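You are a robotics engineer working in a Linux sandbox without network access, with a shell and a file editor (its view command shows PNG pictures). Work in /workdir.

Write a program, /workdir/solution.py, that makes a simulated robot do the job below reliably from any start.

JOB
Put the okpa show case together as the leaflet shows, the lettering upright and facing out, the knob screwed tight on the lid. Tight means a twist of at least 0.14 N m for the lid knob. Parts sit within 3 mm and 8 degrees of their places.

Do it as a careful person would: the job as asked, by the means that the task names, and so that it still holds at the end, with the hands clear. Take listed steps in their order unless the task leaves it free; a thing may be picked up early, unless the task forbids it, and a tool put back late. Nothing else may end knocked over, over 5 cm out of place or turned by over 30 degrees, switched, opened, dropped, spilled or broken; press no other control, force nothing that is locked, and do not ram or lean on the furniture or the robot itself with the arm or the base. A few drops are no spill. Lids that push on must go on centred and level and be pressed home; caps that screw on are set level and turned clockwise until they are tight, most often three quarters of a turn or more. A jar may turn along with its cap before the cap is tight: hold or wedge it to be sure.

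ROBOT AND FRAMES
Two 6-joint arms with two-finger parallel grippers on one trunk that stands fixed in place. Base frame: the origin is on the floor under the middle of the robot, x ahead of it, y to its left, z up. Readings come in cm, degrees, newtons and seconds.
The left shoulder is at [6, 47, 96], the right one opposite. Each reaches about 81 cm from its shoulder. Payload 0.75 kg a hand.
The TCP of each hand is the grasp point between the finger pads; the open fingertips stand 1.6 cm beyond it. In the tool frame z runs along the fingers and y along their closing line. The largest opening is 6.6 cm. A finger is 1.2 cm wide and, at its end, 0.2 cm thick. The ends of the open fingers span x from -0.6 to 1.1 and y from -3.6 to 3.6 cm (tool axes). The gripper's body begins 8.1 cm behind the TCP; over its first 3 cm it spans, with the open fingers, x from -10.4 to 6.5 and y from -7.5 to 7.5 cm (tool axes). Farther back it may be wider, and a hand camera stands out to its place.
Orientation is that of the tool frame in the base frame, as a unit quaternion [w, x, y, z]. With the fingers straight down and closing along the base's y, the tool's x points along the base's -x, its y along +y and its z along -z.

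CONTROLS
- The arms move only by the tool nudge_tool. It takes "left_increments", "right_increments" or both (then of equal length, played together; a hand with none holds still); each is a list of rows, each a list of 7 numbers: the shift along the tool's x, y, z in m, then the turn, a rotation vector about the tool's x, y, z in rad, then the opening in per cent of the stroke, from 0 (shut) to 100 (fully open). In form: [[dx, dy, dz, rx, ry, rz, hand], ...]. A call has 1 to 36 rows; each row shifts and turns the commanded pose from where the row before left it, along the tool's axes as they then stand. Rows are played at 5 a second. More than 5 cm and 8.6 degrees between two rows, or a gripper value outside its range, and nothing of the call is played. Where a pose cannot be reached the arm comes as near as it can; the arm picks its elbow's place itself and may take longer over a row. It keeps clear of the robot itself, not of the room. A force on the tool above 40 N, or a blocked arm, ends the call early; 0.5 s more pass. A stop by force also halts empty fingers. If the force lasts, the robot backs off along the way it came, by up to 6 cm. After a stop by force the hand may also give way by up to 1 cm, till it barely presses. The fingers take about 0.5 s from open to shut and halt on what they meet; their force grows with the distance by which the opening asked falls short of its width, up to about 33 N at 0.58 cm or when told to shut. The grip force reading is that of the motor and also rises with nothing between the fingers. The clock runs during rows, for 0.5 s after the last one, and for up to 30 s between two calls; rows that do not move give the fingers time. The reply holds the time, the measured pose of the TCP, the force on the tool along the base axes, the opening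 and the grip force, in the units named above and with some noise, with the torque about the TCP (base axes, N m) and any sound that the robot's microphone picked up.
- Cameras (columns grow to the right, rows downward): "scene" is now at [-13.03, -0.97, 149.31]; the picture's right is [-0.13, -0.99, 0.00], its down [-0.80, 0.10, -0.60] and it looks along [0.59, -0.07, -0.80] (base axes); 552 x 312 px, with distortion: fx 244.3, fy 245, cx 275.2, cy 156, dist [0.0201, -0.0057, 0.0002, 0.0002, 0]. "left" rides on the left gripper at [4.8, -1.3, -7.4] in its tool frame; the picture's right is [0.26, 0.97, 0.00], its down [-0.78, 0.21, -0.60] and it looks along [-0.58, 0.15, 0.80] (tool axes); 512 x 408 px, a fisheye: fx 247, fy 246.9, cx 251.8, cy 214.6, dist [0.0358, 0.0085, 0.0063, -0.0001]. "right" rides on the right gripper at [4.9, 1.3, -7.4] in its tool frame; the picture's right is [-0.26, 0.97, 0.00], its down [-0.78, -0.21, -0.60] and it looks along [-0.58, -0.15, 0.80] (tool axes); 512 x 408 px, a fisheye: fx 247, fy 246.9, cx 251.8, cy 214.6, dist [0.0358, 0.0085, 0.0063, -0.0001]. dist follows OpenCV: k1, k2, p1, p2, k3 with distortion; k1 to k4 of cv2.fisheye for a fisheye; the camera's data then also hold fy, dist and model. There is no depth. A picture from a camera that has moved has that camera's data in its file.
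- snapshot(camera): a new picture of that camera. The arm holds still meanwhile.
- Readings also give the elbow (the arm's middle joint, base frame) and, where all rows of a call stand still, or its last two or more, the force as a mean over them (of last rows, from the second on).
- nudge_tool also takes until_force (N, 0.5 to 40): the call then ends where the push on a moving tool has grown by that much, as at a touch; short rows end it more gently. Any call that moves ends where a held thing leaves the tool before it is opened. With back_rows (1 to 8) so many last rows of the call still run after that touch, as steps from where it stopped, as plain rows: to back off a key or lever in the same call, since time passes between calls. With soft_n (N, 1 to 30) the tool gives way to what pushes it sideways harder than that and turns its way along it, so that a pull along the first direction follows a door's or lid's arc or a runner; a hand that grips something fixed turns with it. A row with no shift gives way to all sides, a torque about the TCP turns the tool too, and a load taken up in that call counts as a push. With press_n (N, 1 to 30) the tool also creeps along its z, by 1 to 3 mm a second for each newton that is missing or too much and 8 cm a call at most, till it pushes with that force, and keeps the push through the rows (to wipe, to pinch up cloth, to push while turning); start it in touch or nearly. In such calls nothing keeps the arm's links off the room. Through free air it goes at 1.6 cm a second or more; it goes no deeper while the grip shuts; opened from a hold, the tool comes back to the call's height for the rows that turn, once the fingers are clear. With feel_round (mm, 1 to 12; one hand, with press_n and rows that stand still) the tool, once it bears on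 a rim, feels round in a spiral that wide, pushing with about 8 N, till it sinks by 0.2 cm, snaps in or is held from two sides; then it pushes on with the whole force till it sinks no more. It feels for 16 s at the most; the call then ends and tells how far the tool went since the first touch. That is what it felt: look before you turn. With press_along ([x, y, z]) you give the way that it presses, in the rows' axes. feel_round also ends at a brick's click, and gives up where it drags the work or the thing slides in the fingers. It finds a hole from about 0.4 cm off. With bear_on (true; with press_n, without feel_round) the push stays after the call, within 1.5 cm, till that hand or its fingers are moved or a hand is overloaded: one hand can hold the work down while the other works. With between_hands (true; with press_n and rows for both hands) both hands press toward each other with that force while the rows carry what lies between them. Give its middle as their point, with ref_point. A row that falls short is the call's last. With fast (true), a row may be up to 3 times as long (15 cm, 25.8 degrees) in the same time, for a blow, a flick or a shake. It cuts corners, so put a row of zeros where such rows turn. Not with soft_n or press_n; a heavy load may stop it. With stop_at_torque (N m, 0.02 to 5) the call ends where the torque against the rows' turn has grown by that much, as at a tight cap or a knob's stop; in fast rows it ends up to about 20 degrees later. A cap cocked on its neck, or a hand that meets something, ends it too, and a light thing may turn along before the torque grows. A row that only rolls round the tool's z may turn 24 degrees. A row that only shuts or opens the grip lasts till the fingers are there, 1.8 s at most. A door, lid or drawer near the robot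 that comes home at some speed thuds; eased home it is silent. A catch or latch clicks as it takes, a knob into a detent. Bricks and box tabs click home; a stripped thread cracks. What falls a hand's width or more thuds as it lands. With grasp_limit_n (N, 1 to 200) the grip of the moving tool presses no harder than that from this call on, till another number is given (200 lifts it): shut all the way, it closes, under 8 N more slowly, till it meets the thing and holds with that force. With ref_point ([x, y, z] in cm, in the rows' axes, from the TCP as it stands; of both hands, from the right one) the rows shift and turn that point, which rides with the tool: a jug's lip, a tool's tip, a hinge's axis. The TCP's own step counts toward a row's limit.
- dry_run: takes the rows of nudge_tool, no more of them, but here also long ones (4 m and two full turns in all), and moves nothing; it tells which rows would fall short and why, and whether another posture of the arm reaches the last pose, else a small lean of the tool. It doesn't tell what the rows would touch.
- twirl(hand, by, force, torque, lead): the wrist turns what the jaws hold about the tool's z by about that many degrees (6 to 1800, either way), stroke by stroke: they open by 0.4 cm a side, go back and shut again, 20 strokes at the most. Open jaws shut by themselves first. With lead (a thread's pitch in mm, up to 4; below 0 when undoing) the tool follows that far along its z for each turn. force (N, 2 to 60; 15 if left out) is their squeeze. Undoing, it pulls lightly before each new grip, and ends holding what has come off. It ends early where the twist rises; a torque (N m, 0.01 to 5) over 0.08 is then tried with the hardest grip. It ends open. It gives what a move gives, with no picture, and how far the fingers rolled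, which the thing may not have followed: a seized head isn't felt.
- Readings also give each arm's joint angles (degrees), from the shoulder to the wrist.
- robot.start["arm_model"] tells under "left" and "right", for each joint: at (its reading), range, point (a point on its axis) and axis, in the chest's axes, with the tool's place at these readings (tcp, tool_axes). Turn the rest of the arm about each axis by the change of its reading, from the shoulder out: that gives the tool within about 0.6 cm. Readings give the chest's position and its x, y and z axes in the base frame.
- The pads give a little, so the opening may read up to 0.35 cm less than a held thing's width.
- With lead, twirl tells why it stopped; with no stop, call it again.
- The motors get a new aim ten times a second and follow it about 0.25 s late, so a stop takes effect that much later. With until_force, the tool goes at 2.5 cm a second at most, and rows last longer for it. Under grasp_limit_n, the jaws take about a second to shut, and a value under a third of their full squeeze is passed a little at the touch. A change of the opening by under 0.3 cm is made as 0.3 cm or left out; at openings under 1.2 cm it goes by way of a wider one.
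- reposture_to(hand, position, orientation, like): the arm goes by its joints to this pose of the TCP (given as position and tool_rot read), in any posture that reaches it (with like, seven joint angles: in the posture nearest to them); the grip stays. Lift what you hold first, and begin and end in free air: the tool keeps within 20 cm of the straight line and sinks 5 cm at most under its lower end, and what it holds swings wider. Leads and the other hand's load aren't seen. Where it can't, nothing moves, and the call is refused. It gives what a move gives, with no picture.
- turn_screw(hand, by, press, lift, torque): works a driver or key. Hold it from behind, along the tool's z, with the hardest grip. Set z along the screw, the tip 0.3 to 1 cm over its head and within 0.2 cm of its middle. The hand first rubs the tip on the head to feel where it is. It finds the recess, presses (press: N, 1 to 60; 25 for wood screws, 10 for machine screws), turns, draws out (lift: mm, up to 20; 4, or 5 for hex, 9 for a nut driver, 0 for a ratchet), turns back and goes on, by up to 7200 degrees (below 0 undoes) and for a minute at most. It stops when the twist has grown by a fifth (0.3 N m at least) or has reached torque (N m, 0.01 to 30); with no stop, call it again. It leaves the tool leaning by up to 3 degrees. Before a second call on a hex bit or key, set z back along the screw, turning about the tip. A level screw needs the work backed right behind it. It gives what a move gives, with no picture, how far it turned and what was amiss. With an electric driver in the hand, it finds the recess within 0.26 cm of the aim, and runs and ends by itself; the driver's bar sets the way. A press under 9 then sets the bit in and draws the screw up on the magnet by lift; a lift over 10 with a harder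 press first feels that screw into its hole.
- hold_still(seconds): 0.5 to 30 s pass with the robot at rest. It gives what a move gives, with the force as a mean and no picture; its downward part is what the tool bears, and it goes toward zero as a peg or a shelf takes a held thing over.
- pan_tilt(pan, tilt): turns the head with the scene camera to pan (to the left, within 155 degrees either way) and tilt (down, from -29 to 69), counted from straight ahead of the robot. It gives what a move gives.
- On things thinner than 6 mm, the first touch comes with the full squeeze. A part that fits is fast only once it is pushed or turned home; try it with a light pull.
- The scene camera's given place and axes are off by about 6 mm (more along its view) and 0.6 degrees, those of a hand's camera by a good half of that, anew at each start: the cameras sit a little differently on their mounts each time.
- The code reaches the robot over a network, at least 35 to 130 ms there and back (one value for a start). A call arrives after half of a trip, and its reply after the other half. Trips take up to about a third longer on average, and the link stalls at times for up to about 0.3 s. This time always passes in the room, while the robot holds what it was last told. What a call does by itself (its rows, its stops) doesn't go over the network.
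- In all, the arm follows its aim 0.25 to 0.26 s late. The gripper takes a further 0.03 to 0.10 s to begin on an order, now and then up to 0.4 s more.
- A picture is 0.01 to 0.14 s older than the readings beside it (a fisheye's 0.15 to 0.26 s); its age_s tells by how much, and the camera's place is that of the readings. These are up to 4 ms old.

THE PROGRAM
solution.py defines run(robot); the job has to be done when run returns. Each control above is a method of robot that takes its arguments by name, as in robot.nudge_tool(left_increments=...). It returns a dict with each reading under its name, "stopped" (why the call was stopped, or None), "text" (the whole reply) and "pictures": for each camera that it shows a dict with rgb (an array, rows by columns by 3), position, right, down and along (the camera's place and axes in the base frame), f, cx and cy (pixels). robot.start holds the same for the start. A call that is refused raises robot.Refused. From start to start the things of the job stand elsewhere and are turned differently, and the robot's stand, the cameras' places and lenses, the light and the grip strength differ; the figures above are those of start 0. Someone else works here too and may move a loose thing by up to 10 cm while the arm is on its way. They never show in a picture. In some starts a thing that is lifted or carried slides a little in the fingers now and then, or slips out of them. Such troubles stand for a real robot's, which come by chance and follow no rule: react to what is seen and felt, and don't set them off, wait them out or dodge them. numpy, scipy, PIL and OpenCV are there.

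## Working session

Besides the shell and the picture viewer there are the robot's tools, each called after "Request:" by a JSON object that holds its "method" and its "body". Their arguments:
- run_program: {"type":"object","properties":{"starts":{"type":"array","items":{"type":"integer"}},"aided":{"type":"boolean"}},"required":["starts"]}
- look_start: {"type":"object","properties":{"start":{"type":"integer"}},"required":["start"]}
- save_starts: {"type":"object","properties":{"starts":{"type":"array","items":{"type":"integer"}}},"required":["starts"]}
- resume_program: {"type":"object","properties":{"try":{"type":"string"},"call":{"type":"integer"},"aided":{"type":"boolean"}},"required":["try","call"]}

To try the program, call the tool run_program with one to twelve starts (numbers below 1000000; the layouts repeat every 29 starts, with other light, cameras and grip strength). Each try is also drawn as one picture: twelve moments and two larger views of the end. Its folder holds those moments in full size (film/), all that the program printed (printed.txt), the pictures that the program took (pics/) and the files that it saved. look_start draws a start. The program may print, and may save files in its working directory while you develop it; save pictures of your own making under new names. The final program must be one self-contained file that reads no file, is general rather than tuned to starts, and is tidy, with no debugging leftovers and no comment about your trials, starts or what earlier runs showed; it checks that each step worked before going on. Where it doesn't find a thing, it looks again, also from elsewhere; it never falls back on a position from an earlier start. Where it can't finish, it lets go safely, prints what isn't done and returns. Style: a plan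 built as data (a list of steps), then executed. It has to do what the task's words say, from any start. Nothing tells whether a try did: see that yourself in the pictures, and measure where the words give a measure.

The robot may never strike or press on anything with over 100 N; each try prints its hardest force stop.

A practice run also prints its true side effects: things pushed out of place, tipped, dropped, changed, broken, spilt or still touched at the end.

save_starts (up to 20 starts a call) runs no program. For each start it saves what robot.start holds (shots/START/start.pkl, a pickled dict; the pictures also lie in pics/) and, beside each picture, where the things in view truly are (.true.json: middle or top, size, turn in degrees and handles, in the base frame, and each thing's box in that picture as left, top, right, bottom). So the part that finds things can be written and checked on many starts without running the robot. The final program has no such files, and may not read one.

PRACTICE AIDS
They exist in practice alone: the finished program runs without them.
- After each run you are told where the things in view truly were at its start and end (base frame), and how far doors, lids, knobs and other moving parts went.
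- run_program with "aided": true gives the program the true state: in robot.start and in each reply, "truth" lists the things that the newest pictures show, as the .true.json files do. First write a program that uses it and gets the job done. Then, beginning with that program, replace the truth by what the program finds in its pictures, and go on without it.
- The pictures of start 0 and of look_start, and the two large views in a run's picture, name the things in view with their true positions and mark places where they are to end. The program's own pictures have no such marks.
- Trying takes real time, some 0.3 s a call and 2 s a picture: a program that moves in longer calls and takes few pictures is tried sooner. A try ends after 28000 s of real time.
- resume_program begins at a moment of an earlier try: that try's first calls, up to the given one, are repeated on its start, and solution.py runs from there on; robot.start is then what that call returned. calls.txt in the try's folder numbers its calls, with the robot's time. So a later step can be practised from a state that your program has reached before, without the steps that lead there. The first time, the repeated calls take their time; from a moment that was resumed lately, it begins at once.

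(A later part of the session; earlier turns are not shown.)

```bash
cd /workdir && cat src/c8_job.py
```

```text
# ------------------------------------------------------------------------------------- the workshop

RESTING, IN_STAND, FALLEN = spread(0.7, 0.7, 0.02, 0.05, 0.05, 3), spread(0.1, 0.1, 0.1, 1, 1, 2), spread(0.5, 0.5, 0.8, 3, 3, 2)


class Part(Thing):
    """A part of the case.  Until it has a seat, it keeps where it was taken from and how far it has to rise to come free."""

    def __init__(self, world, name, parent, local, covariance, kind):
        super().__init__(world, name, parent, local, covariance, kind.shape)
        self.kind, self.seat, self.origin, self.rise = kind, None, (parent, local), kind.stand_depth
        self.alternatives, self.fallen, self.gripped, self.tried = [], False, None, Counter()

    @property
    def held(self):
        return isinstance(self.parent, Arm)

    @property
    def stray(self):
        return seen_from(inv(self.local), spread(0.3, 0.01, 0.4, self.kind.give, 3, 0.3)) if self.held else Thing.stray

    @property
    def screens(self):
        """In their rack the panes mirror each other too much to be seen through."""
        return self.shape.screens or self.shape.boxes * (self.parent is self.origin[0])

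    def guesses(self, share):
        """A held part may have slid down or turned between the pads, and a fallen post may lie on any side."""
        out = [self.local @ change for change in self.alternatives + [turn('z', angle) for angle in (90, 180, 270) if self.fallen]]
        if self.held and share < CONVINCING:
            down, body = unit(-self.parent.pose[2, :3] * [1, 0, 1]), Space(boxes_of(self, np.eye(4)))
            starts = [shift(*slide * down) @ self.gripped for slide in np.arange(0, 5, 1.2)]
            starts += [self.local] * int(min(apart(start, self.local)[1] for start in starts) > 6)
            out += [turn('y', angle) @ start for start in starts for angle in (0, 9, -9, 18, -18)
                    if body.distance(apply(inv(start), PAD[None])).min() < 0.1]
        return out


@dataclass
class Transfer:
    """How a part gets into a seat of this depth: directly, or by way of a pose at which it changes hands."""
    part: Part
    base: Thing
    seat: np.ndarray
    depth: float
    pick: Hold
    place: Hold
    cost: float
    relay: np.ndarray | None = None

    def tool(self, height):
        """The tool pose that puts the part, as it sits in the hand, this high over its seat."""
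        return shift(z=height) @ self.base.pose @ self.seat @ inv(self.part.local)

    def errors(self):
        """Where each foot of the part is, counted from its place in the seat."""
        feet = np.c_[self.part.kind.feet, np.zeros(len(self.part.kind.feet))]
        return apply(inv(self.base.pose @ self.seat) @ self.part.pose, feet) - feet

    def beside(self, aside=(0, 0)):
        return np.abs(self.errors()[:, :2] - aside).max()

    def height(self):
        return self.errors()[:, 2].max()

    def clearance(self):
        return self.errors()[:, 2].min()

    def astray(self):
        return max(self.beside(), self.height())


class Workshop(Robot):
    """The robot with what it knows of the table, and its ways of moving about there."""

    def __init__(self, link):
        super().__init__(link)
        world = self.world
        self.table = Thing(world, 'table', None, shift(z=74), spread(0.001, 0.001, 0.4, 0.05, 0.05, 0.001), Shape([], [TABLE], []))
        self.plinth = Thing(world, 'plinth', self.table, np.eye(4), RESTING, plinth_shape())
        self.leaflet = Thing(world, 'leaflet', self.table, np.eye(4), RESTING, leaflet_shape())
        self.boards = [Thing(world, name, self.table, np.eye(4), RESTING, shape)
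                       for name, shape in (('post board', post_board_shape()), ('pane board', pane_board_shape()))]
        post, short, long = post_kind(), pane_kind(SHORT_PANE), pane_kind(LONG_PANE)
        self.posts = [Part(world, 'post', self.boards[0], stand, spread(0.05, 0.05, 0.02, 0.3, 0.3, 1), post) for stand in POST_STANDS]
        self.lettered, *self.short_panes, self.plain = self.panes = [
            Part(world, name, self.boards[1], stand, spread(0.15, 0.05, 0.02, 0.5, 0.05, 0.3), kind) for name, kind, stand
            in zip(('lettered pane', 'short pane', 'short pane', 'plain pane'), (long, short, short, long), PANE_STANDS)]
        self.frame, self.lid, self.knob = [Part(world, name, self.table, np.eye(4), RESTING, kind) for name, kind
                                           in (('top frame', frame_kind()), ('lid', lid_kind()), ('knob', knob_kind()))]
        self.parts = self.posts + self.panes + [self.frame, self.lid, self.knob]

    def other(self, arm):
        return self.left if arm is self.right else self.right

    def space(self, without=(), arm=None):
        """Everything that stands about, the strips beside the boards, and the given arm with what it holds."""
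        things = [self.table, self.plinth, self.leaflet, *self.boards, *[part for part in self.parts if not part.held]]
        boxes = [box for thing in things if thing.present and thing not in without for box in boxes_of(thing)]
        boxes += [(board.pose, block(22, 22, 0, height, 21, (gap + 22) * side))
                  for board, side in zip(self.boards, (1, -1)) if board.present for gap, height in ((17, 5), (22, 13))]
        if arm is not None:
            boxes += arm_boxes(arm) + (boxes_of(arm.held) if arm.held and arm.held not in without else [])
        return Space(boxes + [(np.eye(4), PLATFORM)])

    def home(self, arm):
        return shift(30, 40 * arm.side, 106) @ pointing(-25 * arm.side, 10)

    def load(self, arm):
        """Points on the held part in the tool's frame, and below them the room that it needs if it slides."""
        if arm.held is None:
            return None
        points = apply(arm.held.local, arm.held.shape.points(2.0))
        return np.vstack([points, points - 1.5 * arm.pose[2, :3]])

    def drive(self, arm, goal, margins=(2.5, 1.0)):
        opening, space = arm.opening if arm.held else max(arm.opening, arm.grip * STROKE / 100), self.space(arm=self.other(arm))
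        waypoints = next(filter(None, (route(arm, goal, space, opening, self.load(arm), margin) for margin in margins)), None)
        if waypoints is None:
            raise NoWay(f'no clear way for the {arm.name} arm')
        self.follow({arm: [q for leg in zip(waypoints, waypoints[1:]) for q in paced(leg, arm.side, 2.5 if arm.held else 3.5)]})

    def park(self, arm):
        if apart(arm.pose, self.home(arm))[0] > 3:
            self.drive(arm, self.home(arm))

    def travel(self, arm, goal):
        """Goes to a true tool pose by a clear way; the other arm steps aside if it has to."""
        other = self.other(arm)
        if other.held is None and Space(arm_boxes(other)).room(arm, [arm.posture(goal)], STROKE, self.load(arm))[0] < 3:
            self.park(other)
        try:
            self.drive(arm, goal, (2.5,))
        except NoWay:
            if other.held is None:
                self.park(other)
            self.drive(arm, goal)

    def holds(self, kind, grasps, rest, rise, space, drops=(0.0,), leans=(0.0,)):
        """All holds with these grasps on a part at a resting pose, by arm and number of the grasp."""
        found = {}
        for arm, (i, (grasp, _)), lean in itertools.product(self.arms, enumerate(grasps), leans):
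            if not (lean and (arm, i) in found and found[arm, i].cost < 1.5):
                way = hold(arm, kind, grasp, rest, rise, space, drops, lean)
                if way is not None and ((arm, i) not in found or way.cost < found[arm, i].cost):
                    found[arm, i] = way
        return found

    def transfer(self, part, base, seats, depth):
        """The best way to bring a part, from where it rests or from the hand, to one of these seats on the base."""
        kind, space, grasps = part.kind, self.space([part]), part.kind.grasps
        if part.held:
            grasps = grasps + [(inv(part.local), 0.0)]
            picks = {(part.parent, len(grasps) - 1): Hold(part.parent, inv(part.local), 0.0, PARTING)}
        else:
            picks = self.holds(kind, grasps, part.pose, part.rise + 1, space, leans=kind.leans)
        costs = [cost + part.tried[grasp.tobytes()] for grasp, cost in grasps]
        places = [(seat, key, place) for seat in seats
                  for key, place in self.holds(kind, grasps, base.pose @ seat, depth + HOVER, space, kind.drops).items()]
        best = min((Transfer(part, base, seat, depth, picks[key], place, costs[key[1]] + picks[key].cost + place.cost)
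                    for seat, key, place in places if key in picks), key=lambda option: option.cost, default=None)
        relays = [(RELAY_COST + 0.6 * costs[i] + pick.cost + costs[k] + place.cost, k, seat, pick, place)
                  for (arm, i), pick in picks.items() for seat, (taker, k), place in places if arm is not taker and k < len(kind.grasps)]
        tries = 0
        for cost, k, seat, pick, place in sorted(relays, key=lambda relay: relay[0]):
            if tries > 60 or (best is not None and best.cost < cost):
                break
            if sharing(kind, pick.grasp)[k]:
                tries, at = tries + 1, meeting(kind, pick, place, space)
                if at is not None:
                    return Transfer(part, base, seat, depth, pick, place, cost, at)
        return best

    def goal_for_plinth(self, front):
        """Each part goes in best by the arm that fetches it; the panes' rack leaves only some of their grasps free."""
        def job(part, seat, side, relay, direct=None, turns=(0,)):
            seat, steep = shift(z=part.kind.seat_depth + HOVER) @ seat, [way for way in part.kind.grasps if way[0][2, 2] < -0.6]
            return [(side, steep if direct is None else direct, seat @ turn('z', angle), 0) for angle in turns] + [(-side, steep, seat, relay)]

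        def free(pane):
            picks = self.holds(pane.kind, pane.kind.grasps, pane.pose, pane.rise + 1, self.space([pane]))
            return [pane.kind.grasps[i] for arm, i in picks if arm is self.right]

        lid_seat, knob, short = FRAME_SEAT @ LID_SEAT, self.knob, self.short_panes[0]
        jobs = [job(post, seat, 1, RELAY_COST) for post, seat in zip(self.posts, POST_SEATS)]
        jobs += [job(short, seat, -1, 2 * RELAY_COST, free(short), (0, 180)) for seat in SHORT_SEATS]
        jobs += [job(self.plain, seat, -1, RELAY_COST) for seat in LONG_SEATS]
        jobs += [job(self.frame, FRAME_SEAT, 1, np.inf), job(self.lid, lid_seat, -1, np.inf),
                 job(knob, lid_seat @ KNOB_SEAT, 1, np.inf)]
        from_above = upright(knob.kind.grasps)[:1]
        jobs += 3 * [[(side, from_above, shift(z=2) @ lid_seat @ KNOB_SEAT, extra) for side, extra in ((1, 0), (-1, 0.7))]]
        return work_place(self.plinth, self.boards, front, jobs)


# ------------------------------------------------------------------------------------------ looking

class Observer(Workshop):
    """Finds the things and keeps track of them."""

    def __init__(self, link):
        super().__init__(link)
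        self.patterns = {self.boards[0]: BOARD_PATTERN, self.boards[1]: PANE_BOARD_PATTERN, self.plinth: PLINTH_PATTERN,
                         self.frame: FRAME_PATTERN, self.leaflet: LEAFLET_PATTERN, self.lid: LID_PATTERN, self.knob: KNOB_PATTERN}
        self.lookalikes = {self.frame: [self.plinth], self.leaflet: [self.plinth], self.lid: [self.plinth, self.leaflet],
                           self.knob: [self.leaflet, self.lettered]}
        self.wanted, self.earlier, self.front = set(self.patterns), None, None
        for thing in self.wanted:
            thing.lost = True

    def regard(self, arm, *focus):
        """One picture, matched first to the large things and then to those in focus; returns what was seen."""
        picture, camera = self.snapshot(arm)
        large = [thing for thing in (self.plinth, *self.boards, self.frame, self.lid) if thing.present and thing not in focus]
        large.sort(key=lambda thing: -self.world.in_view(picture, camera, thing))
        return [thing for thing in large + list(focus) if self.world.observe(picture, camera, thing)]

    def watch(self, arm, points, face, anew, busy=()):
        """Brings an arm's camera to where it sees these points, across a face if there is one, clear of the other arm's coming tool poses."""
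        worker, points, here = self.other(arm), np.array(points), arm.camera.pose[:3, 3]
        boxes = [box for tool in busy for box in arm_boxes(worker, worker.posture(tool))]
        spaces, target = (self.space(arm=worker), Space(boxes)), points.mean(0)
        solids = [planes for member in self.world.members if member is not arm for planes in member.solids()]
        fingers = [ConvexHull(finger_corners(STROKE, side)).equations for side in (1, -1)]
        toward = heading(pose(np.c_[target - shoulder(arm.side), Y, Z]))
        options = []
        for tool in [arm.pose] + [shift(*target) @ pointing(toward + swing, tilt) @ shift(2, 0, -distance)
                                  for swing in range(-80, 81, 20) for tilt in (15, 30, 45, 60, 72) for distance in (13, 18, 24, 31)]:
            cost = strain(arm, arm.posture(tool))[0] if stretch(tool, arm.side) < REACH else np.inf
            if np.isfinite(cost):
                eye, local = (tool @ arm.camera.local)[:3, 3], apply(inv(tool), points)
                ahead = unit(apply(inv(arm.camera.local), local))[:, 2] > np.cos(np.radians(44))
                seen = ahead & ~hidden(points, eye, solids) & ~hidden(local, arm.camera.local[:3, 3], fingers)
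                aslant = 3 * max(0.0, 0.8 - abs(unit(eye - target) @ face))
                moving = 2 * (np.linalg.norm(eye - here) < 9) if anew else 0.15 * bool(options)
                options.append((aslant + 0.3 * cost + np.linalg.norm(eye - target) / 20 + 3 * (1 - seen.mean()) + moving, tool))
        arm.grip = 100.0
        for _, tool in sorted(options, key=lambda option: option[0]):
            if min(space.room(arm, [arm.posture(tool)], STROKE)[0] for space in spaces) > 3:
                if apart(tool, arm.pose)[0] > 0.5 or arm.opening < STROKE - 0.5:
                    self.travel(arm, tool)
                return

    def behold(self, arm, part, anew=False):
        """Takes a free arm's camera to a part and looks at it."""
        points = apply(part.pose, 1.02 * part.shape.points(8) + 0.1 * Z)
        self.watch(arm, points, part.pose[:3, :3] @ part.kind.face, anew)
        return part in self.regard(arm, part)

    def nearest_arm(self, thing):
        return self.left if thing.pose[1, 3] > 0 else self.right

    def examine(self, part):
        """Looks closely, from two sides, at a part that was only seen from afar."""
        arm = self.nearest_arm(part)
        seen = [self.behold(arm, part, anew) for anew in (False, True)]
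        part.alternatives = []
        if not any(seen):
            self.miss(part)

    def miss(self, thing):
        """The thing, or the board that it stands on, has to be searched for."""
        thing = thing.parent if thing.parent in self.boards else thing
        self.wanted.add(thing)
        self.world.loosen(thing, spread(0.7, 0.7, 0, 0, 0, 3))
        raise Trouble(f'the {thing.name} is not where it was')

    def on_table(self, boxes):
        return [(inv(self.table.pose) @ at, box) for at, box in boxes]

    def supports(self, thing):
        """What the thing may lie on: large things on the boards only, small ones on anything low."""
        if thing is self.knob or thing in self.posts:
            low = [other for other in (*self.boards, self.plinth, self.frame, self.lid) if other.present and other.parent is self.table]
            return Heights(self.on_table([box for other in low for box in boxes_of(other)]))
        boards = [board for board in self.boards if board.present and thing in self.parts]
        return Heights(self.on_table([boxes_of(board)[0] for board in boards]))

    def locate(self, thing, survey, camera):
        """Searches a picture for a thing by its pattern."""
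        pattern, heights, (xs, ys) = self.patterns[thing], self.supports(thing), TABLE_AREA
        if thing in self.boards:
            ys = ys[ys > 0] if thing is self.boards[0] else ys[ys < 0]
        ignore = [box for other in self.lookalikes.get(thing, []) if other.present for box in boxes_of(other)]
        place, score = survey.search(pattern, xs, ys, heights, self.on_table(ignore))
        print('  locate', thing.name, P6(place), '%.2f' % score)  # DEV
        if score < pattern.enough:
            return
        if abs(wrap(heading(place) - heading(thing.pose))) > 90:
            place = place @ turn('z', 180)
        local = heights.rest(place, pattern.sole)
        askew = spread(0, 0, 0.2, 1, 1, 0) * (local[2, 2] < 0.9999)
        self.world.put(thing, self.table, local, RESTING + askew + spread(5, 5, 0, 0, 0, 0))
        self.world.fuse(thing, camera, inv(camera.pose) @ thing.pose, np.diag([1.5, 1.5, 0, 0, 0, 0]))
        self.wanted.discard(thing)
        if thing is self.knob:
            thing.alternatives = [inv(local) @ survey.along_sight(place, height) for height in (0, BOARD_TOP, RACK_TOP)]

    def trace(self, post, survey):
        """A post that lies somewhere shows as a change in the picture."""
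        survey.compare(self.earlier)
        heights, stand = self.supports(post), post.origin[0].pose @ post.origin[1]
        ignore = boxes_of(post, stand) + arm_boxes(self.left) + arm_boxes(self.right)
        place, score = survey.search(POST_PATTERN, *TABLE_AREA, heights, self.on_table(ignore))
        print('  trace', P6(place), '%.2f' % score)  # DEV
        post.fallen = score >= POST_PATTERN.enough
        if not post.fallen:
            return
        places = [heights.rest(survey.along_sight(place, height), POST_PATTERN.sole) @ POST_LYING for height in (place[2, 3], 0, 0.9, 1.8, 2.7)]
        self.world.put(post, self.table, places[0], FALLEN)
        post.alternatives = [inv(places[0]) @ local @ turn('z', angle) for local in places[1:] for angle in (0, 90, 180, 270)]

    def search(self, arm):
        picture, camera = self.snapshot(arm)
        survey = Survey(picture, inv(self.table.pose) @ camera.pose, self.front)
        self.front = survey.front
        for thing in [thing for thing in self.patterns if thing in self.wanted]:
            self.locate(thing, survey, camera)
        return survey

    def survey(self):
        """With the arms out of the way, searches for what is wanted; a dropped post or pane may be back in its stand."""
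        for arm in self.arms:
            self.park(arm)
        survey, dropped = self.search(None), self.wanted.intersection(self.posts + self.panes)
        for part in dropped:
            self.world.put(part, *part.origin, IN_STAND)
            if part in self.posts:
                self.trace(part, survey)
        if not dropped and not any(post.fallen for post in self.posts):
            self.earlier = survey.picture
        self.wanted -= dropped
        self.regard(None)

    def lookouts(self):
        return [(arm, shift(x, y * arm.side, 100) @ pointing(-35 * arm.side, tilt))
                for x, y, tilt in ((38, 22, 15), (48, 38, 10), (52, 12, 20)) for arm in self.arms]

    def require(self, *things):
        """Makes sure that these things are found, with the hands' cameras if the scene camera does not show them."""
        for arm, tool in self.lookouts():
            if not all(thing.present for thing in things) and arm.held is None:
                self.travel(arm, tool)
                self.regard(arm)
                self.search(arm)
        for thing in things:
            if not thing.present:
                raise Trouble(f'the {thing.name} is nowhere to be seen')

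    def scout(self):
        """Finds the things, and learns from them how far the hands truly are from their readings."""
        for arm in self.arms:
            above = shift(z=max(0.0, 106 - arm.pose[2, 3])) @ arm.pose
            self.follow({arm: paced([arm.joints, arm.posture(above), arm.posture(self.home(arm))], arm.side)})
        self.turn_head(0, 50)
        self.front = None
        self.survey()
        for arm, tool in self.lookouts()[:2]:
            self.regard(arm)
            self.travel(arm, tool)
            if len(self.regard(arm)) < 2:
                self.wanted.update(self.patterns)
                arm.forget()
                raise Trouble(f'the {arm.name} hand does not see the table as expected')
        self.require(self.plinth, self.leaflet, *self.boards)
        self.front = Survey(self.earlier, inv(self.table.pose) @ self.scene_camera.pose).front
```

```bash
cd /workdir && cat src/c3_vision.py src/c4_world.py
```

```text
# ------------------------------------------------------------------------------------------ vision

class Picture:
    def __init__(self, data):
        self.rgb = np.asarray(data['rgb'], np.float32)
        self.focal, self.centre = np.array([data['f'], data.get('fy', data['f'])]), np.array([data['cx'], data['cy']])
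        self.dist, self.fisheye = np.r_[data.get('dist', []), np.zeros(5)], data.get('model') == 'fisheye'
        axes = np.array([data['right'], data['down'], data['along']]).T
        self.given = pose(Rotation.from_matrix(axes).as_matrix(), data['position'])
        self.grain = np.percentile(np.linalg.norm(gaussian_filter1d(cv2.blur(self.rgb, (1, 5))[::8], 0.6, axis=1, order=1), axis=2), 25) * 1.25

    def project(self, points):
        """Pixels of points given in the camera's frame."""
        k, xy = self.dist, points[..., :2]
        if self.fisheye:
            radius = np.linalg.norm(xy, axis=-1, keepdims=True) + 1e-9
            t = np.minimum(np.arctan2(radius, points[..., 2:]), 1.6)
            return xy / radius * t * (1 + k[0] * t ** 2 + k[1] * t ** 4 + k[2] * t ** 6 + k[3] * t ** 8) * self.focal + self.centre
        xy = xy / np.maximum(points[..., 2:], 1e-3)
        r2 = np.minimum((xy ** 2).sum(-1, keepdims=True), 3)
        return xy * (1 + k[0] * r2 + k[1] * r2 ** 2) * self.focal + self.centre

    def contains(self, pixels, border=5):
        inside = ((pixels > border) & (pixels < np.array(self.rgb.shape[1::-1]) - 1 - border)).all(-1)
        return inside & (np.linalg.norm(pixels - self.centre, axis=-1) < 277 - border) if self.fisheye else inside

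    def colours(self, pixels):
        pixels = pixels.astype(np.float32)
        return np.maximum(cv2.remap(self.rgb, pixels[..., 0], pixels[..., 1], cv2.INTER_CUBIC, borderMode=cv2.BORDER_REPLICATE), 0)


def cues(rgb):
    red, green, blue = np.moveaxis(rgb, -1, 0)
    total = red + green + blue + 30
    return {'blue': (blue - red) / total * 4, 'wood': (red - blue) / total * 7, 'red': (red - green) / total * 3,
            'light': np.log(total) * 2.5}


def glass_edges(colour):
    """How much each step along lines of colours is like that onto a clear, faintly green pane: strength and likeness."""
    light, green = colour.mean(-1), colour[..., 1] - colour[..., 0]
    steps = 6.5 * gaussian_filter1d(np.stack([light / 5, green]), 2.4, axis=2, order=1)
    light = gaussian_filter1d(light, 2.4, axis=1)
    due = np.stack([(105 - light) * 0.3 / 5, 0.08 * light + 1])
    size = np.linalg.norm(due, axis=0)
    strength = (steps * due).sum(0) / size ** 2
    stray = np.linalg.norm(steps - np.clip(strength, 0, 1.9) * due, axis=0) / size
    return strength, np.clip(1.5 * strength - 0.3, 0, 0.9) / (1 + maximum_filter1d(stray, 7, axis=1) ** 4)


def box_planes(low, high):
    return np.r_[np.c_[np.eye(3), -high], np.c_[-np.eye(3), low]]


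def hidden(points, eye, solids):
    """Which points lie behind one of the convex solids (planes with outward normals)."""
    out = np.zeros(len(points), bool)
    for planes in solids:
        near, far = points @ planes[:, :3].T + planes[:, 3] + 0.03, planes[:, :3] @ eye + planes[:, 3] + 0.03
        crossing = near / np.where(near == far, 1e-9, near - far)
        enter, leave = np.where(near > far, crossing, 0).max(1), np.where(near <= far, crossing, 1).min(1)
        out |= np.maximum(enter, 0) < np.minimum(leave, 1)
    return out


@dataclass
class Probes:
    """Points on the visible edges of a shape, with the edge's direction and its inner side."""
    point: np.ndarray
    along: np.ndarray
    inward: np.ndarray
    cue: np.ndarray
    edge: np.ndarray


def probes(shape, camera, picture, solids, spacing=4.0):
    """The camera's pose and the solids are given in the shape's frame."""
    start, end, normal, other, outline, crease = shape.columns
    eye, to_camera, along = camera[:3, 3], inv(camera), unit(end - start)
    sight = unit(np.cross(along, np.cross(eye - start, along)))
    (averted, facing), drawn = np.sort([dot(sight, normal), dot(sight, other)], 0), dot(normal, other) > 0.999
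    cue, inward = np.where(averted > 0, crease, outline), np.where(drawn[:, None], np.cross(normal, along), -normal - other)
    edgewise = (cue == 'glass') & (np.abs(unit(eye - (start + end) / 2)[:, 1]) < 0.3)
    pixels = picture.project(apply(to_camera, np.linspace(start, end, 40, axis=1)))
    lengths = np.cumsum(np.linalg.norm(np.diff(pixels, axis=1, prepend=pixels[:, :1]), axis=2), 1)
    margin = np.where(crease == '', 1, 3)
    span = lengths[:, -1] - 2 * margin
    counts = np.minimum(span // spacing + 1, 40).astype(int) * ((facing > 0.1 * drawn) & (cue != '') & ~edgewise & (span > 0))
    edge = np.repeat(np.arange(len(counts)), counts)
    places = [np.interp(margin[i] + span[i] * (np.arange(n) + 0.5) / n, lengths[i], np.linspace(0, 1, 40)) for i, n in enumerate(counts) if n]
    point = start[edge] + np.concatenate([[], *places])[:, None] * (end - start)[edge]
    seen = picture.contains(picture.project(apply(to_camera, point))) & ~hidden(point, eye, solids)
    return Probes(point[seen], *[column[edge[seen]] for column in (along, inward, cue)], edge[seen]) if seen.sum() >= shape.least else None


def scan(picture, camera, probe, width):
    """Looks across each probe: pixel, normal, offsets, gradient in linear light, and likeness to the edge."""
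    to_camera = inv(camera)
    pixel, ahead, inside = (picture.project(apply(to_camera, probe.point + 0.01 * d)) for d in (0, probe.along, probe.inward))
    tangent = unit(ahead - pixel)
    normal = tangent[:, ::-1] * [1, -1]
    normal *= np.where(((inside - pixel) * normal).sum(1) < 0, -1, 1)[:, None]
    offsets = np.arange(-width - 4, width + 4.1, 0.5)
    line = pixel[:, None] + normal[:, None] * offsets[:, None]
    colour = np.mean([picture.colours(line + tangent[:, None] * k) for k in range(-2, 3)], 0)
    contrast, gradient = (np.linalg.norm(gaussian_filter1d(c, 1.2, axis=1, order=1), axis=2) for c in (colour, colour ** 2))
    contrast = np.maximum(contrast - picture.grain, 0)
    likeness = contrast / (contrast + 2.5) * picture.contains(line, 1)
    maps = cues(colour)
    for cue in set(probe.cue) - {'any'}:
        rows = probe.cue == cue
        if cue == 'crease':
            likeness[rows] *= 0.5
        elif cue == 'glass':
            wide = np.mean([picture.colours(line[rows] + tangent[rows, None] * k) for k in range(-4, 5)], 0)
            gradient[rows], likeness[rows] = glass_edges(wide)
            likeness[rows] *= picture.contains(line[rows], 1)
        else:
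            level = maps[cue.strip('-')][rows] * (-1 if cue[0] == '-' else 1)
            likeness[rows] *= np.clip(2 * (np.roll(level, -5, 1) - np.roll(level, 5, 1)) - 0.2, 0, 1)
    return pixel, normal, offsets[8:-8], gradient[:, 8:-8], likeness[:, 8:-8]


def nearest_edges(offsets, gradient, likeness):
    """For each probe the offset of the best edge near it, to a fraction of a pixel, and its likeness."""
    rows = np.arange(len(gradient))
    likeness = likeness * (gradient >= np.roll(gradient, 1, 1)) * (gradient >= np.roll(gradient, -1, 1))
    likeness[:, [0, -1]] = 0
    at = np.clip((likeness * np.exp(-0.5 * (offsets / 1.5) ** 2)).argmax(1), 1, len(offsets) - 2)
    before, top, after = (gradient[rows, at + k] for k in (-1, 0, 1))
    return offsets[at] + np.clip(0.25 * (before - after) / np.minimum(before - 2 * top + after, -1e-6), -0.5, 0.5), likeness[rows, at]


@dataclass
class Match:
    """Camera pose in a shape's frame as its edges give it, with the information and the share of edges found."""
    camera: np.ndarray
    information: np.ndarray
    slope: np.ndarray
    share: float
    good: bool
    evidence: float
    probe: Probes  # DEV
    found: np.ndarray  # DEV


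def match(picture, shape, guess, covariance, solids):
    """Fits a shape to a picture: a random search within the covariance, then robust least squares."""
    random, prior, change = np.random.default_rng(0), np.linalg.inv(covariance), np.zeros(6)
    width = None
    for finishing in range(8):
        camera = guess @ exp(change)
        probe = probes(shape, camera, picture, solids)
        if probe is None:
            return None
        base = picture.project(apply(inv(camera), probe.point))
        motion = np.stack([picture.project(apply(inv(guess @ exp(change + 1e-4 * d)), probe.point)) - base for d in np.eye(6)], -1) / 1e-4
        if width is None:
            doubt = np.percentile(np.sqrt(np.einsum('nij,jk,nik->n', motion, covariance, motion)), 75)
            width, scope = float(np.clip(np.ceil(2.5 * doubt), 4, 32)), 1.0
        pixel, normal, offsets, gradient, likeness = scan(picture, camera, probe, width)
        jacobian, rows = np.einsum('ni,nij->nj', normal, motion), np.arange(len(pixel))
        weight = np.minimum(1, 5 / np.bincount(probe.edge)[probe.edge])
        if width >= 4:
            mean, scatter = np.zeros(6), covariance * scope ** 2 * 1.5
            for blur in width / np.array([5, 7, 10, 14, 20]):
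                score = gaussian_filter1d(maximum_filter1d(likeness ** 2, 2 * int(blur) + 1, axis=1), 2 * blur, axis=1, mode='constant')
                trials = random.multivariate_normal(mean, scatter, 1200, method='eigh', check_valid='ignore')
                columns = np.clip(np.rint(2 * (trials @ jacobian.T + width)).astype(int), 0, len(offsets) - 1)
                total = score[rows, columns] @ np.sqrt(weight) - 0.25 * np.einsum('ni,ij,nj->n', trials + change, prior, trials + change)
                best = trials[np.argsort(-total)[:50]]
                mean, scatter = best.mean(0), np.cov(best.T) * 1.5
            change, width, scope = change + mean, (np.ceil(width * 0.45) if width > 9 else 3.0), scope * 0.45
            continue
        (offset, quality), step = nearest_edges(offsets, gradient, likeness), np.zeros(6)
        for _ in range(8):
            trust = weight * quality ** 2 * (quality > 0.12) / (1 + ((offset - jacobian @ step) / (0.3 * width)) ** 2) ** 2 / 0.35 ** 2
            information = jacobian.T @ (jacobian * trust[:, None])
            step = np.linalg.solve(information + prior, jacobian.T @ (trust * offset) - prior @ change)
        change, width = change + step, width - 0.5
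        if width < 2:
            break
    residual = offset - jacobian @ step
    found = (quality > 0.2) & (np.abs(residual) < 1)
    good = found.mean() >= shape.share and found.sum() >= shape.least
    return Match(guess @ exp(change), information, jacobian.T @ (trust * residual), found.mean(), good, weight @ (found - shape.share)
                 , probe, found  # DEV
                 )


# ----------------------------------------------------------------------------- estimate of the room

class Thing:
    """A frame that rides on its parent, with six entries in the world's covariance."""
    stray = spread(0.3, 0.3, 0, 0, 0, 1)

    def __init__(self, world, name, parent, local, covariance, shape=None):
        self.world, self.name, self.parent, self.local, self.shape = world, name, parent, local, shape
        self.at, self.lost = world.enrol(self, covariance), False

    @property
    def present(self):
        return not self.lost and (self.parent is None or self.parent.present)

    @property
    def pose(self):
        return self.local if self.parent is None else self.parent.pose @ self.local

    def jacobian(self):
        out = np.zeros((6, len(self.world.covariance))) if self.parent is None else self.parent.jacobian()
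        out[:, self.at] += adjoint(self.pose)
        return out

    def correct(self, change):
        self.local = self.local @ exp(change)

    @property
    def screens(self):
        return self.shape.screens if self.shape else []

    def solids(self):
        return [box_planes(*box) @ inv(self.pose) for box in self.screens] if self.present else []

    def guesses(self, share):
        """Other places on its parent to try when only this share of its edges is found where it should be."""
        return []


class Hand:
    """The true tool frame: the read joint angles plus lasting offsets and backlash."""
    OFFSET, PLAY, PLAY_TRAVEL = 2.0, np.array([0.17, 0.08, 0.08, 0.15, 0.12, 0.2]), np.array([0.5, 10, 10, 1, 3, 0.5])
    stray = np.diag(np.radians(np.r_[np.zeros(6), 2.5 * PLAY]) ** 2)
    present = True

    def __init__(self, world, name, readings):
        self.world, self.name, self.side, self.shape = world, name, 1 if name == 'left' else -1, None
        self.base = Thing(world, name + ' base', None, shift(*shoulder(self.side)), spread(0.15, 0.15, 0.15, 0.15, 0.15, 0.15))
        self.at, self.joints = world.enrol(self, np.zeros((12, 12))), None
        self.forget()
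        self.take(readings)

    def forget(self):
        self.errors = np.zeros(12)
        self.world.reset(self, np.diag(np.radians(np.r_[[self.OFFSET] * 6, self.PLAY]) ** 2))

    def take(self, readings):
        w, *xyz = readings[self.name + '_tool_rot']
        self.read = pose(Rotation.from_quat([*xyz, w]).as_matrix(), readings[self.name + '_position'])
        self.opening, self.force = readings[self.name + '_opening'], np.array(readings[self.name + '_contact_force'])
        joints = np.delete(np.array(readings[self.name + '_joint angles'], float), 2)
        if self.joints is not None:
            self.slacken(np.maximum(np.abs(joints - self.joints) - 0.11, 0))
        self.joints = joints

    def slacken(self, travel):
        """Joints that have moved forget their backlash, and their offsets drift a little."""
        keep, covariance = np.r_[np.ones(6), np.exp(-travel / self.PLAY_TRAVEL)], self.world.covariance
        self.errors *= keep
        covariance[self.at] *= keep[:, None]
        covariance[:, self.at] *= keep
        covariance[self.at, self.at] += np.diag(np.radians(1) ** 2 * np.r_[0.015 ** 2 * travel, self.PLAY ** 2 * (1 - keep[6:] ** 2)])

    @property
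    def offsets(self):
        return self.errors[:6] + self.errors[6:]

    @property
    def mount(self):
        return self.base.pose @ shift(*-shoulder(self.side))

    @property
    def pose(self):
        return self.mount @ forward(self.joints + self.offsets, self.side) @ inv(forward(self.joints, self.side)) @ self.read

    def posture(self, tool):
        """Joint readings at which the tool truly has this pose."""
        return inverse(inv(self.mount) @ tool, self.side) - self.offsets

    def jacobian(self):
        out = self.base.jacobian()
        out[:, self.at] = np.tile(screws(self.joints + self.offsets, self.side), 2)
        return out

    def correct(self, change):
        self.errors = self.errors + np.degrees(change)

    def solids(self):
        back, forearm = inv(self.pose), inv(links(self.joints + self.offsets, self.side)[2])
        hulls = [ConvexHull(finger_corners(self.opening, side)).equations - [0, 0, 0, 0.1] for side in (1, -1)]
        hulls += [box_planes(*box) for box in BODY_BOXES]
        return [planes @ back for planes in hulls] + [box_planes(*block(17, 3.5, -3.5, 3.5, x=15)) @ forearm]


CONVINCING = 0.88


class World:
    """One Kalman filter over the arms' errors, the cameras' mounts and the poses of all things."""

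    def __init__(self):
        self.members, self.covariance = [], np.zeros((0, 0))

    def enrol(self, member, covariance):
        at = slice(len(self.covariance), len(self.covariance) + len(covariance))
        self.covariance = np.pad(self.covariance, (0, len(covariance)))
        self.covariance[at, at] = covariance
        self.members.append(member)
        return at

    def relation(self, frame, base):
        """Pose of a frame in another, and how it changes with the state."""
        return inv(base.pose) @ frame.pose, adjoint(inv(frame.pose)) @ (frame.jacobian() - base.jacobian())

    def doubt(self, frame, base, slack=0.0):
        jacobian = self.relation(frame, base)[1]
        return jacobian @ (self.covariance + slack) @ jacobian.T + spread(*[0.003] * 6)

    def slack(self, *members):
        """A covariance for what these members may have strayed unnoticed."""
        out = np.zeros_like(self.covariance)
        for member in filter(None, members):
            out[member.at, member.at] = member.stray
        return out

    def fuse(self, frame, base, measured, information, slope=np.zeros(6)):
        """Takes in a measured pose of a frame in another."""
        total = np.zeros(len(self.covariance))
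        for _ in range(3):
            now, jacobian = self.relation(frame, base)
            gain = self.covariance @ jacobian.T @ np.linalg.inv(np.eye(6) + information @ jacobian @ self.covariance @ jacobian.T)
            change = gain @ (slope + information @ (jacobian @ total - log(inv(measured) @ now))) - total
            for member in self.members:
                member.correct(change[member.at])
            total += change
        self.covariance -= gain @ information @ jacobian @ self.covariance
        self.covariance = (self.covariance + self.covariance.T) / 2

    def attach(self, thing, parent):
        """From now on the thing rides on this parent, where it is."""
        local, jacobian = self.relation(thing, parent)
        mapping = np.eye(len(self.covariance))
        mapping[thing.at] = jacobian
        self.covariance = mapping @ self.covariance @ mapping.T
        thing.parent, thing.local = parent, local

    def reset(self, member, covariance):
        self.covariance[member.at] = self.covariance[:, member.at] = 0
        self.covariance[member.at, member.at] = covariance

    def put(self, thing, parent, local, covariance):
        """Forgets where the thing was and starts from this guess."""
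        self.reset(thing, covariance)
        thing.parent, thing.local, thing.lost = parent, local, False

    def loosen(self, thing, covariance):
        self.covariance[thing.at, thing.at] += covariance

    def measure(self, picture, camera, thing, local, slack=0.0):
        """Matches the thing's edges in a picture, supposing it to be near this place on its parent."""
        at = thing.parent.pose @ local
        solids = [planes @ at for member in self.members if member is not thing for planes in member.solids()]
        solids += [box_planes(*box) for box in thing.shape.screens]
        return match(picture, thing.shape, inv(at) @ camera.pose, self.doubt(camera, thing, slack), solids)

    def observe(self, picture, camera, thing):
        """Refines the estimate with the thing's edges; where they fit badly, it looks wider and at other places."""
        best = self.measure(picture, camera, thing, thing.local)
        if best is not None:
            slack, bar, jump = self.slack(thing, camera.parent), best.evidence, None
            for local, penalty in [(thing.local, 3)] * int(best.share < CONVINCING) + [(guess, 6) for guess in thing.guesses(best.share)]:
                other = self.measure(picture, camera, thing, local, slack)
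                if other is not None and other.good and other.share > thing.shape.share + 0.15 and other.evidence - penalty > bar:
                    best, bar, jump = other, other.evidence - penalty, local
            if jump is not None:
                self.jumped(camera, thing, jump, best)  # DEV
                thing.local, self.covariance = jump, self.covariance + slack
        if best is not None and best.good:
            self.fuse(camera, thing, best.camera, best.information, best.slope)
        self.seen(picture, camera, thing, best)  # DEV
        return best is not None and best.good

    def in_view(self, picture, camera, thing):
        """How many points on the thing's edges this picture should show."""
        solids = [planes @ thing.pose for member in self.members for planes in member.solids()]
        probe = probes(thing.shape, inv(thing.pose) @ camera.pose, picture, solids)
        return 0 if probe is None else len(probe.point)
```

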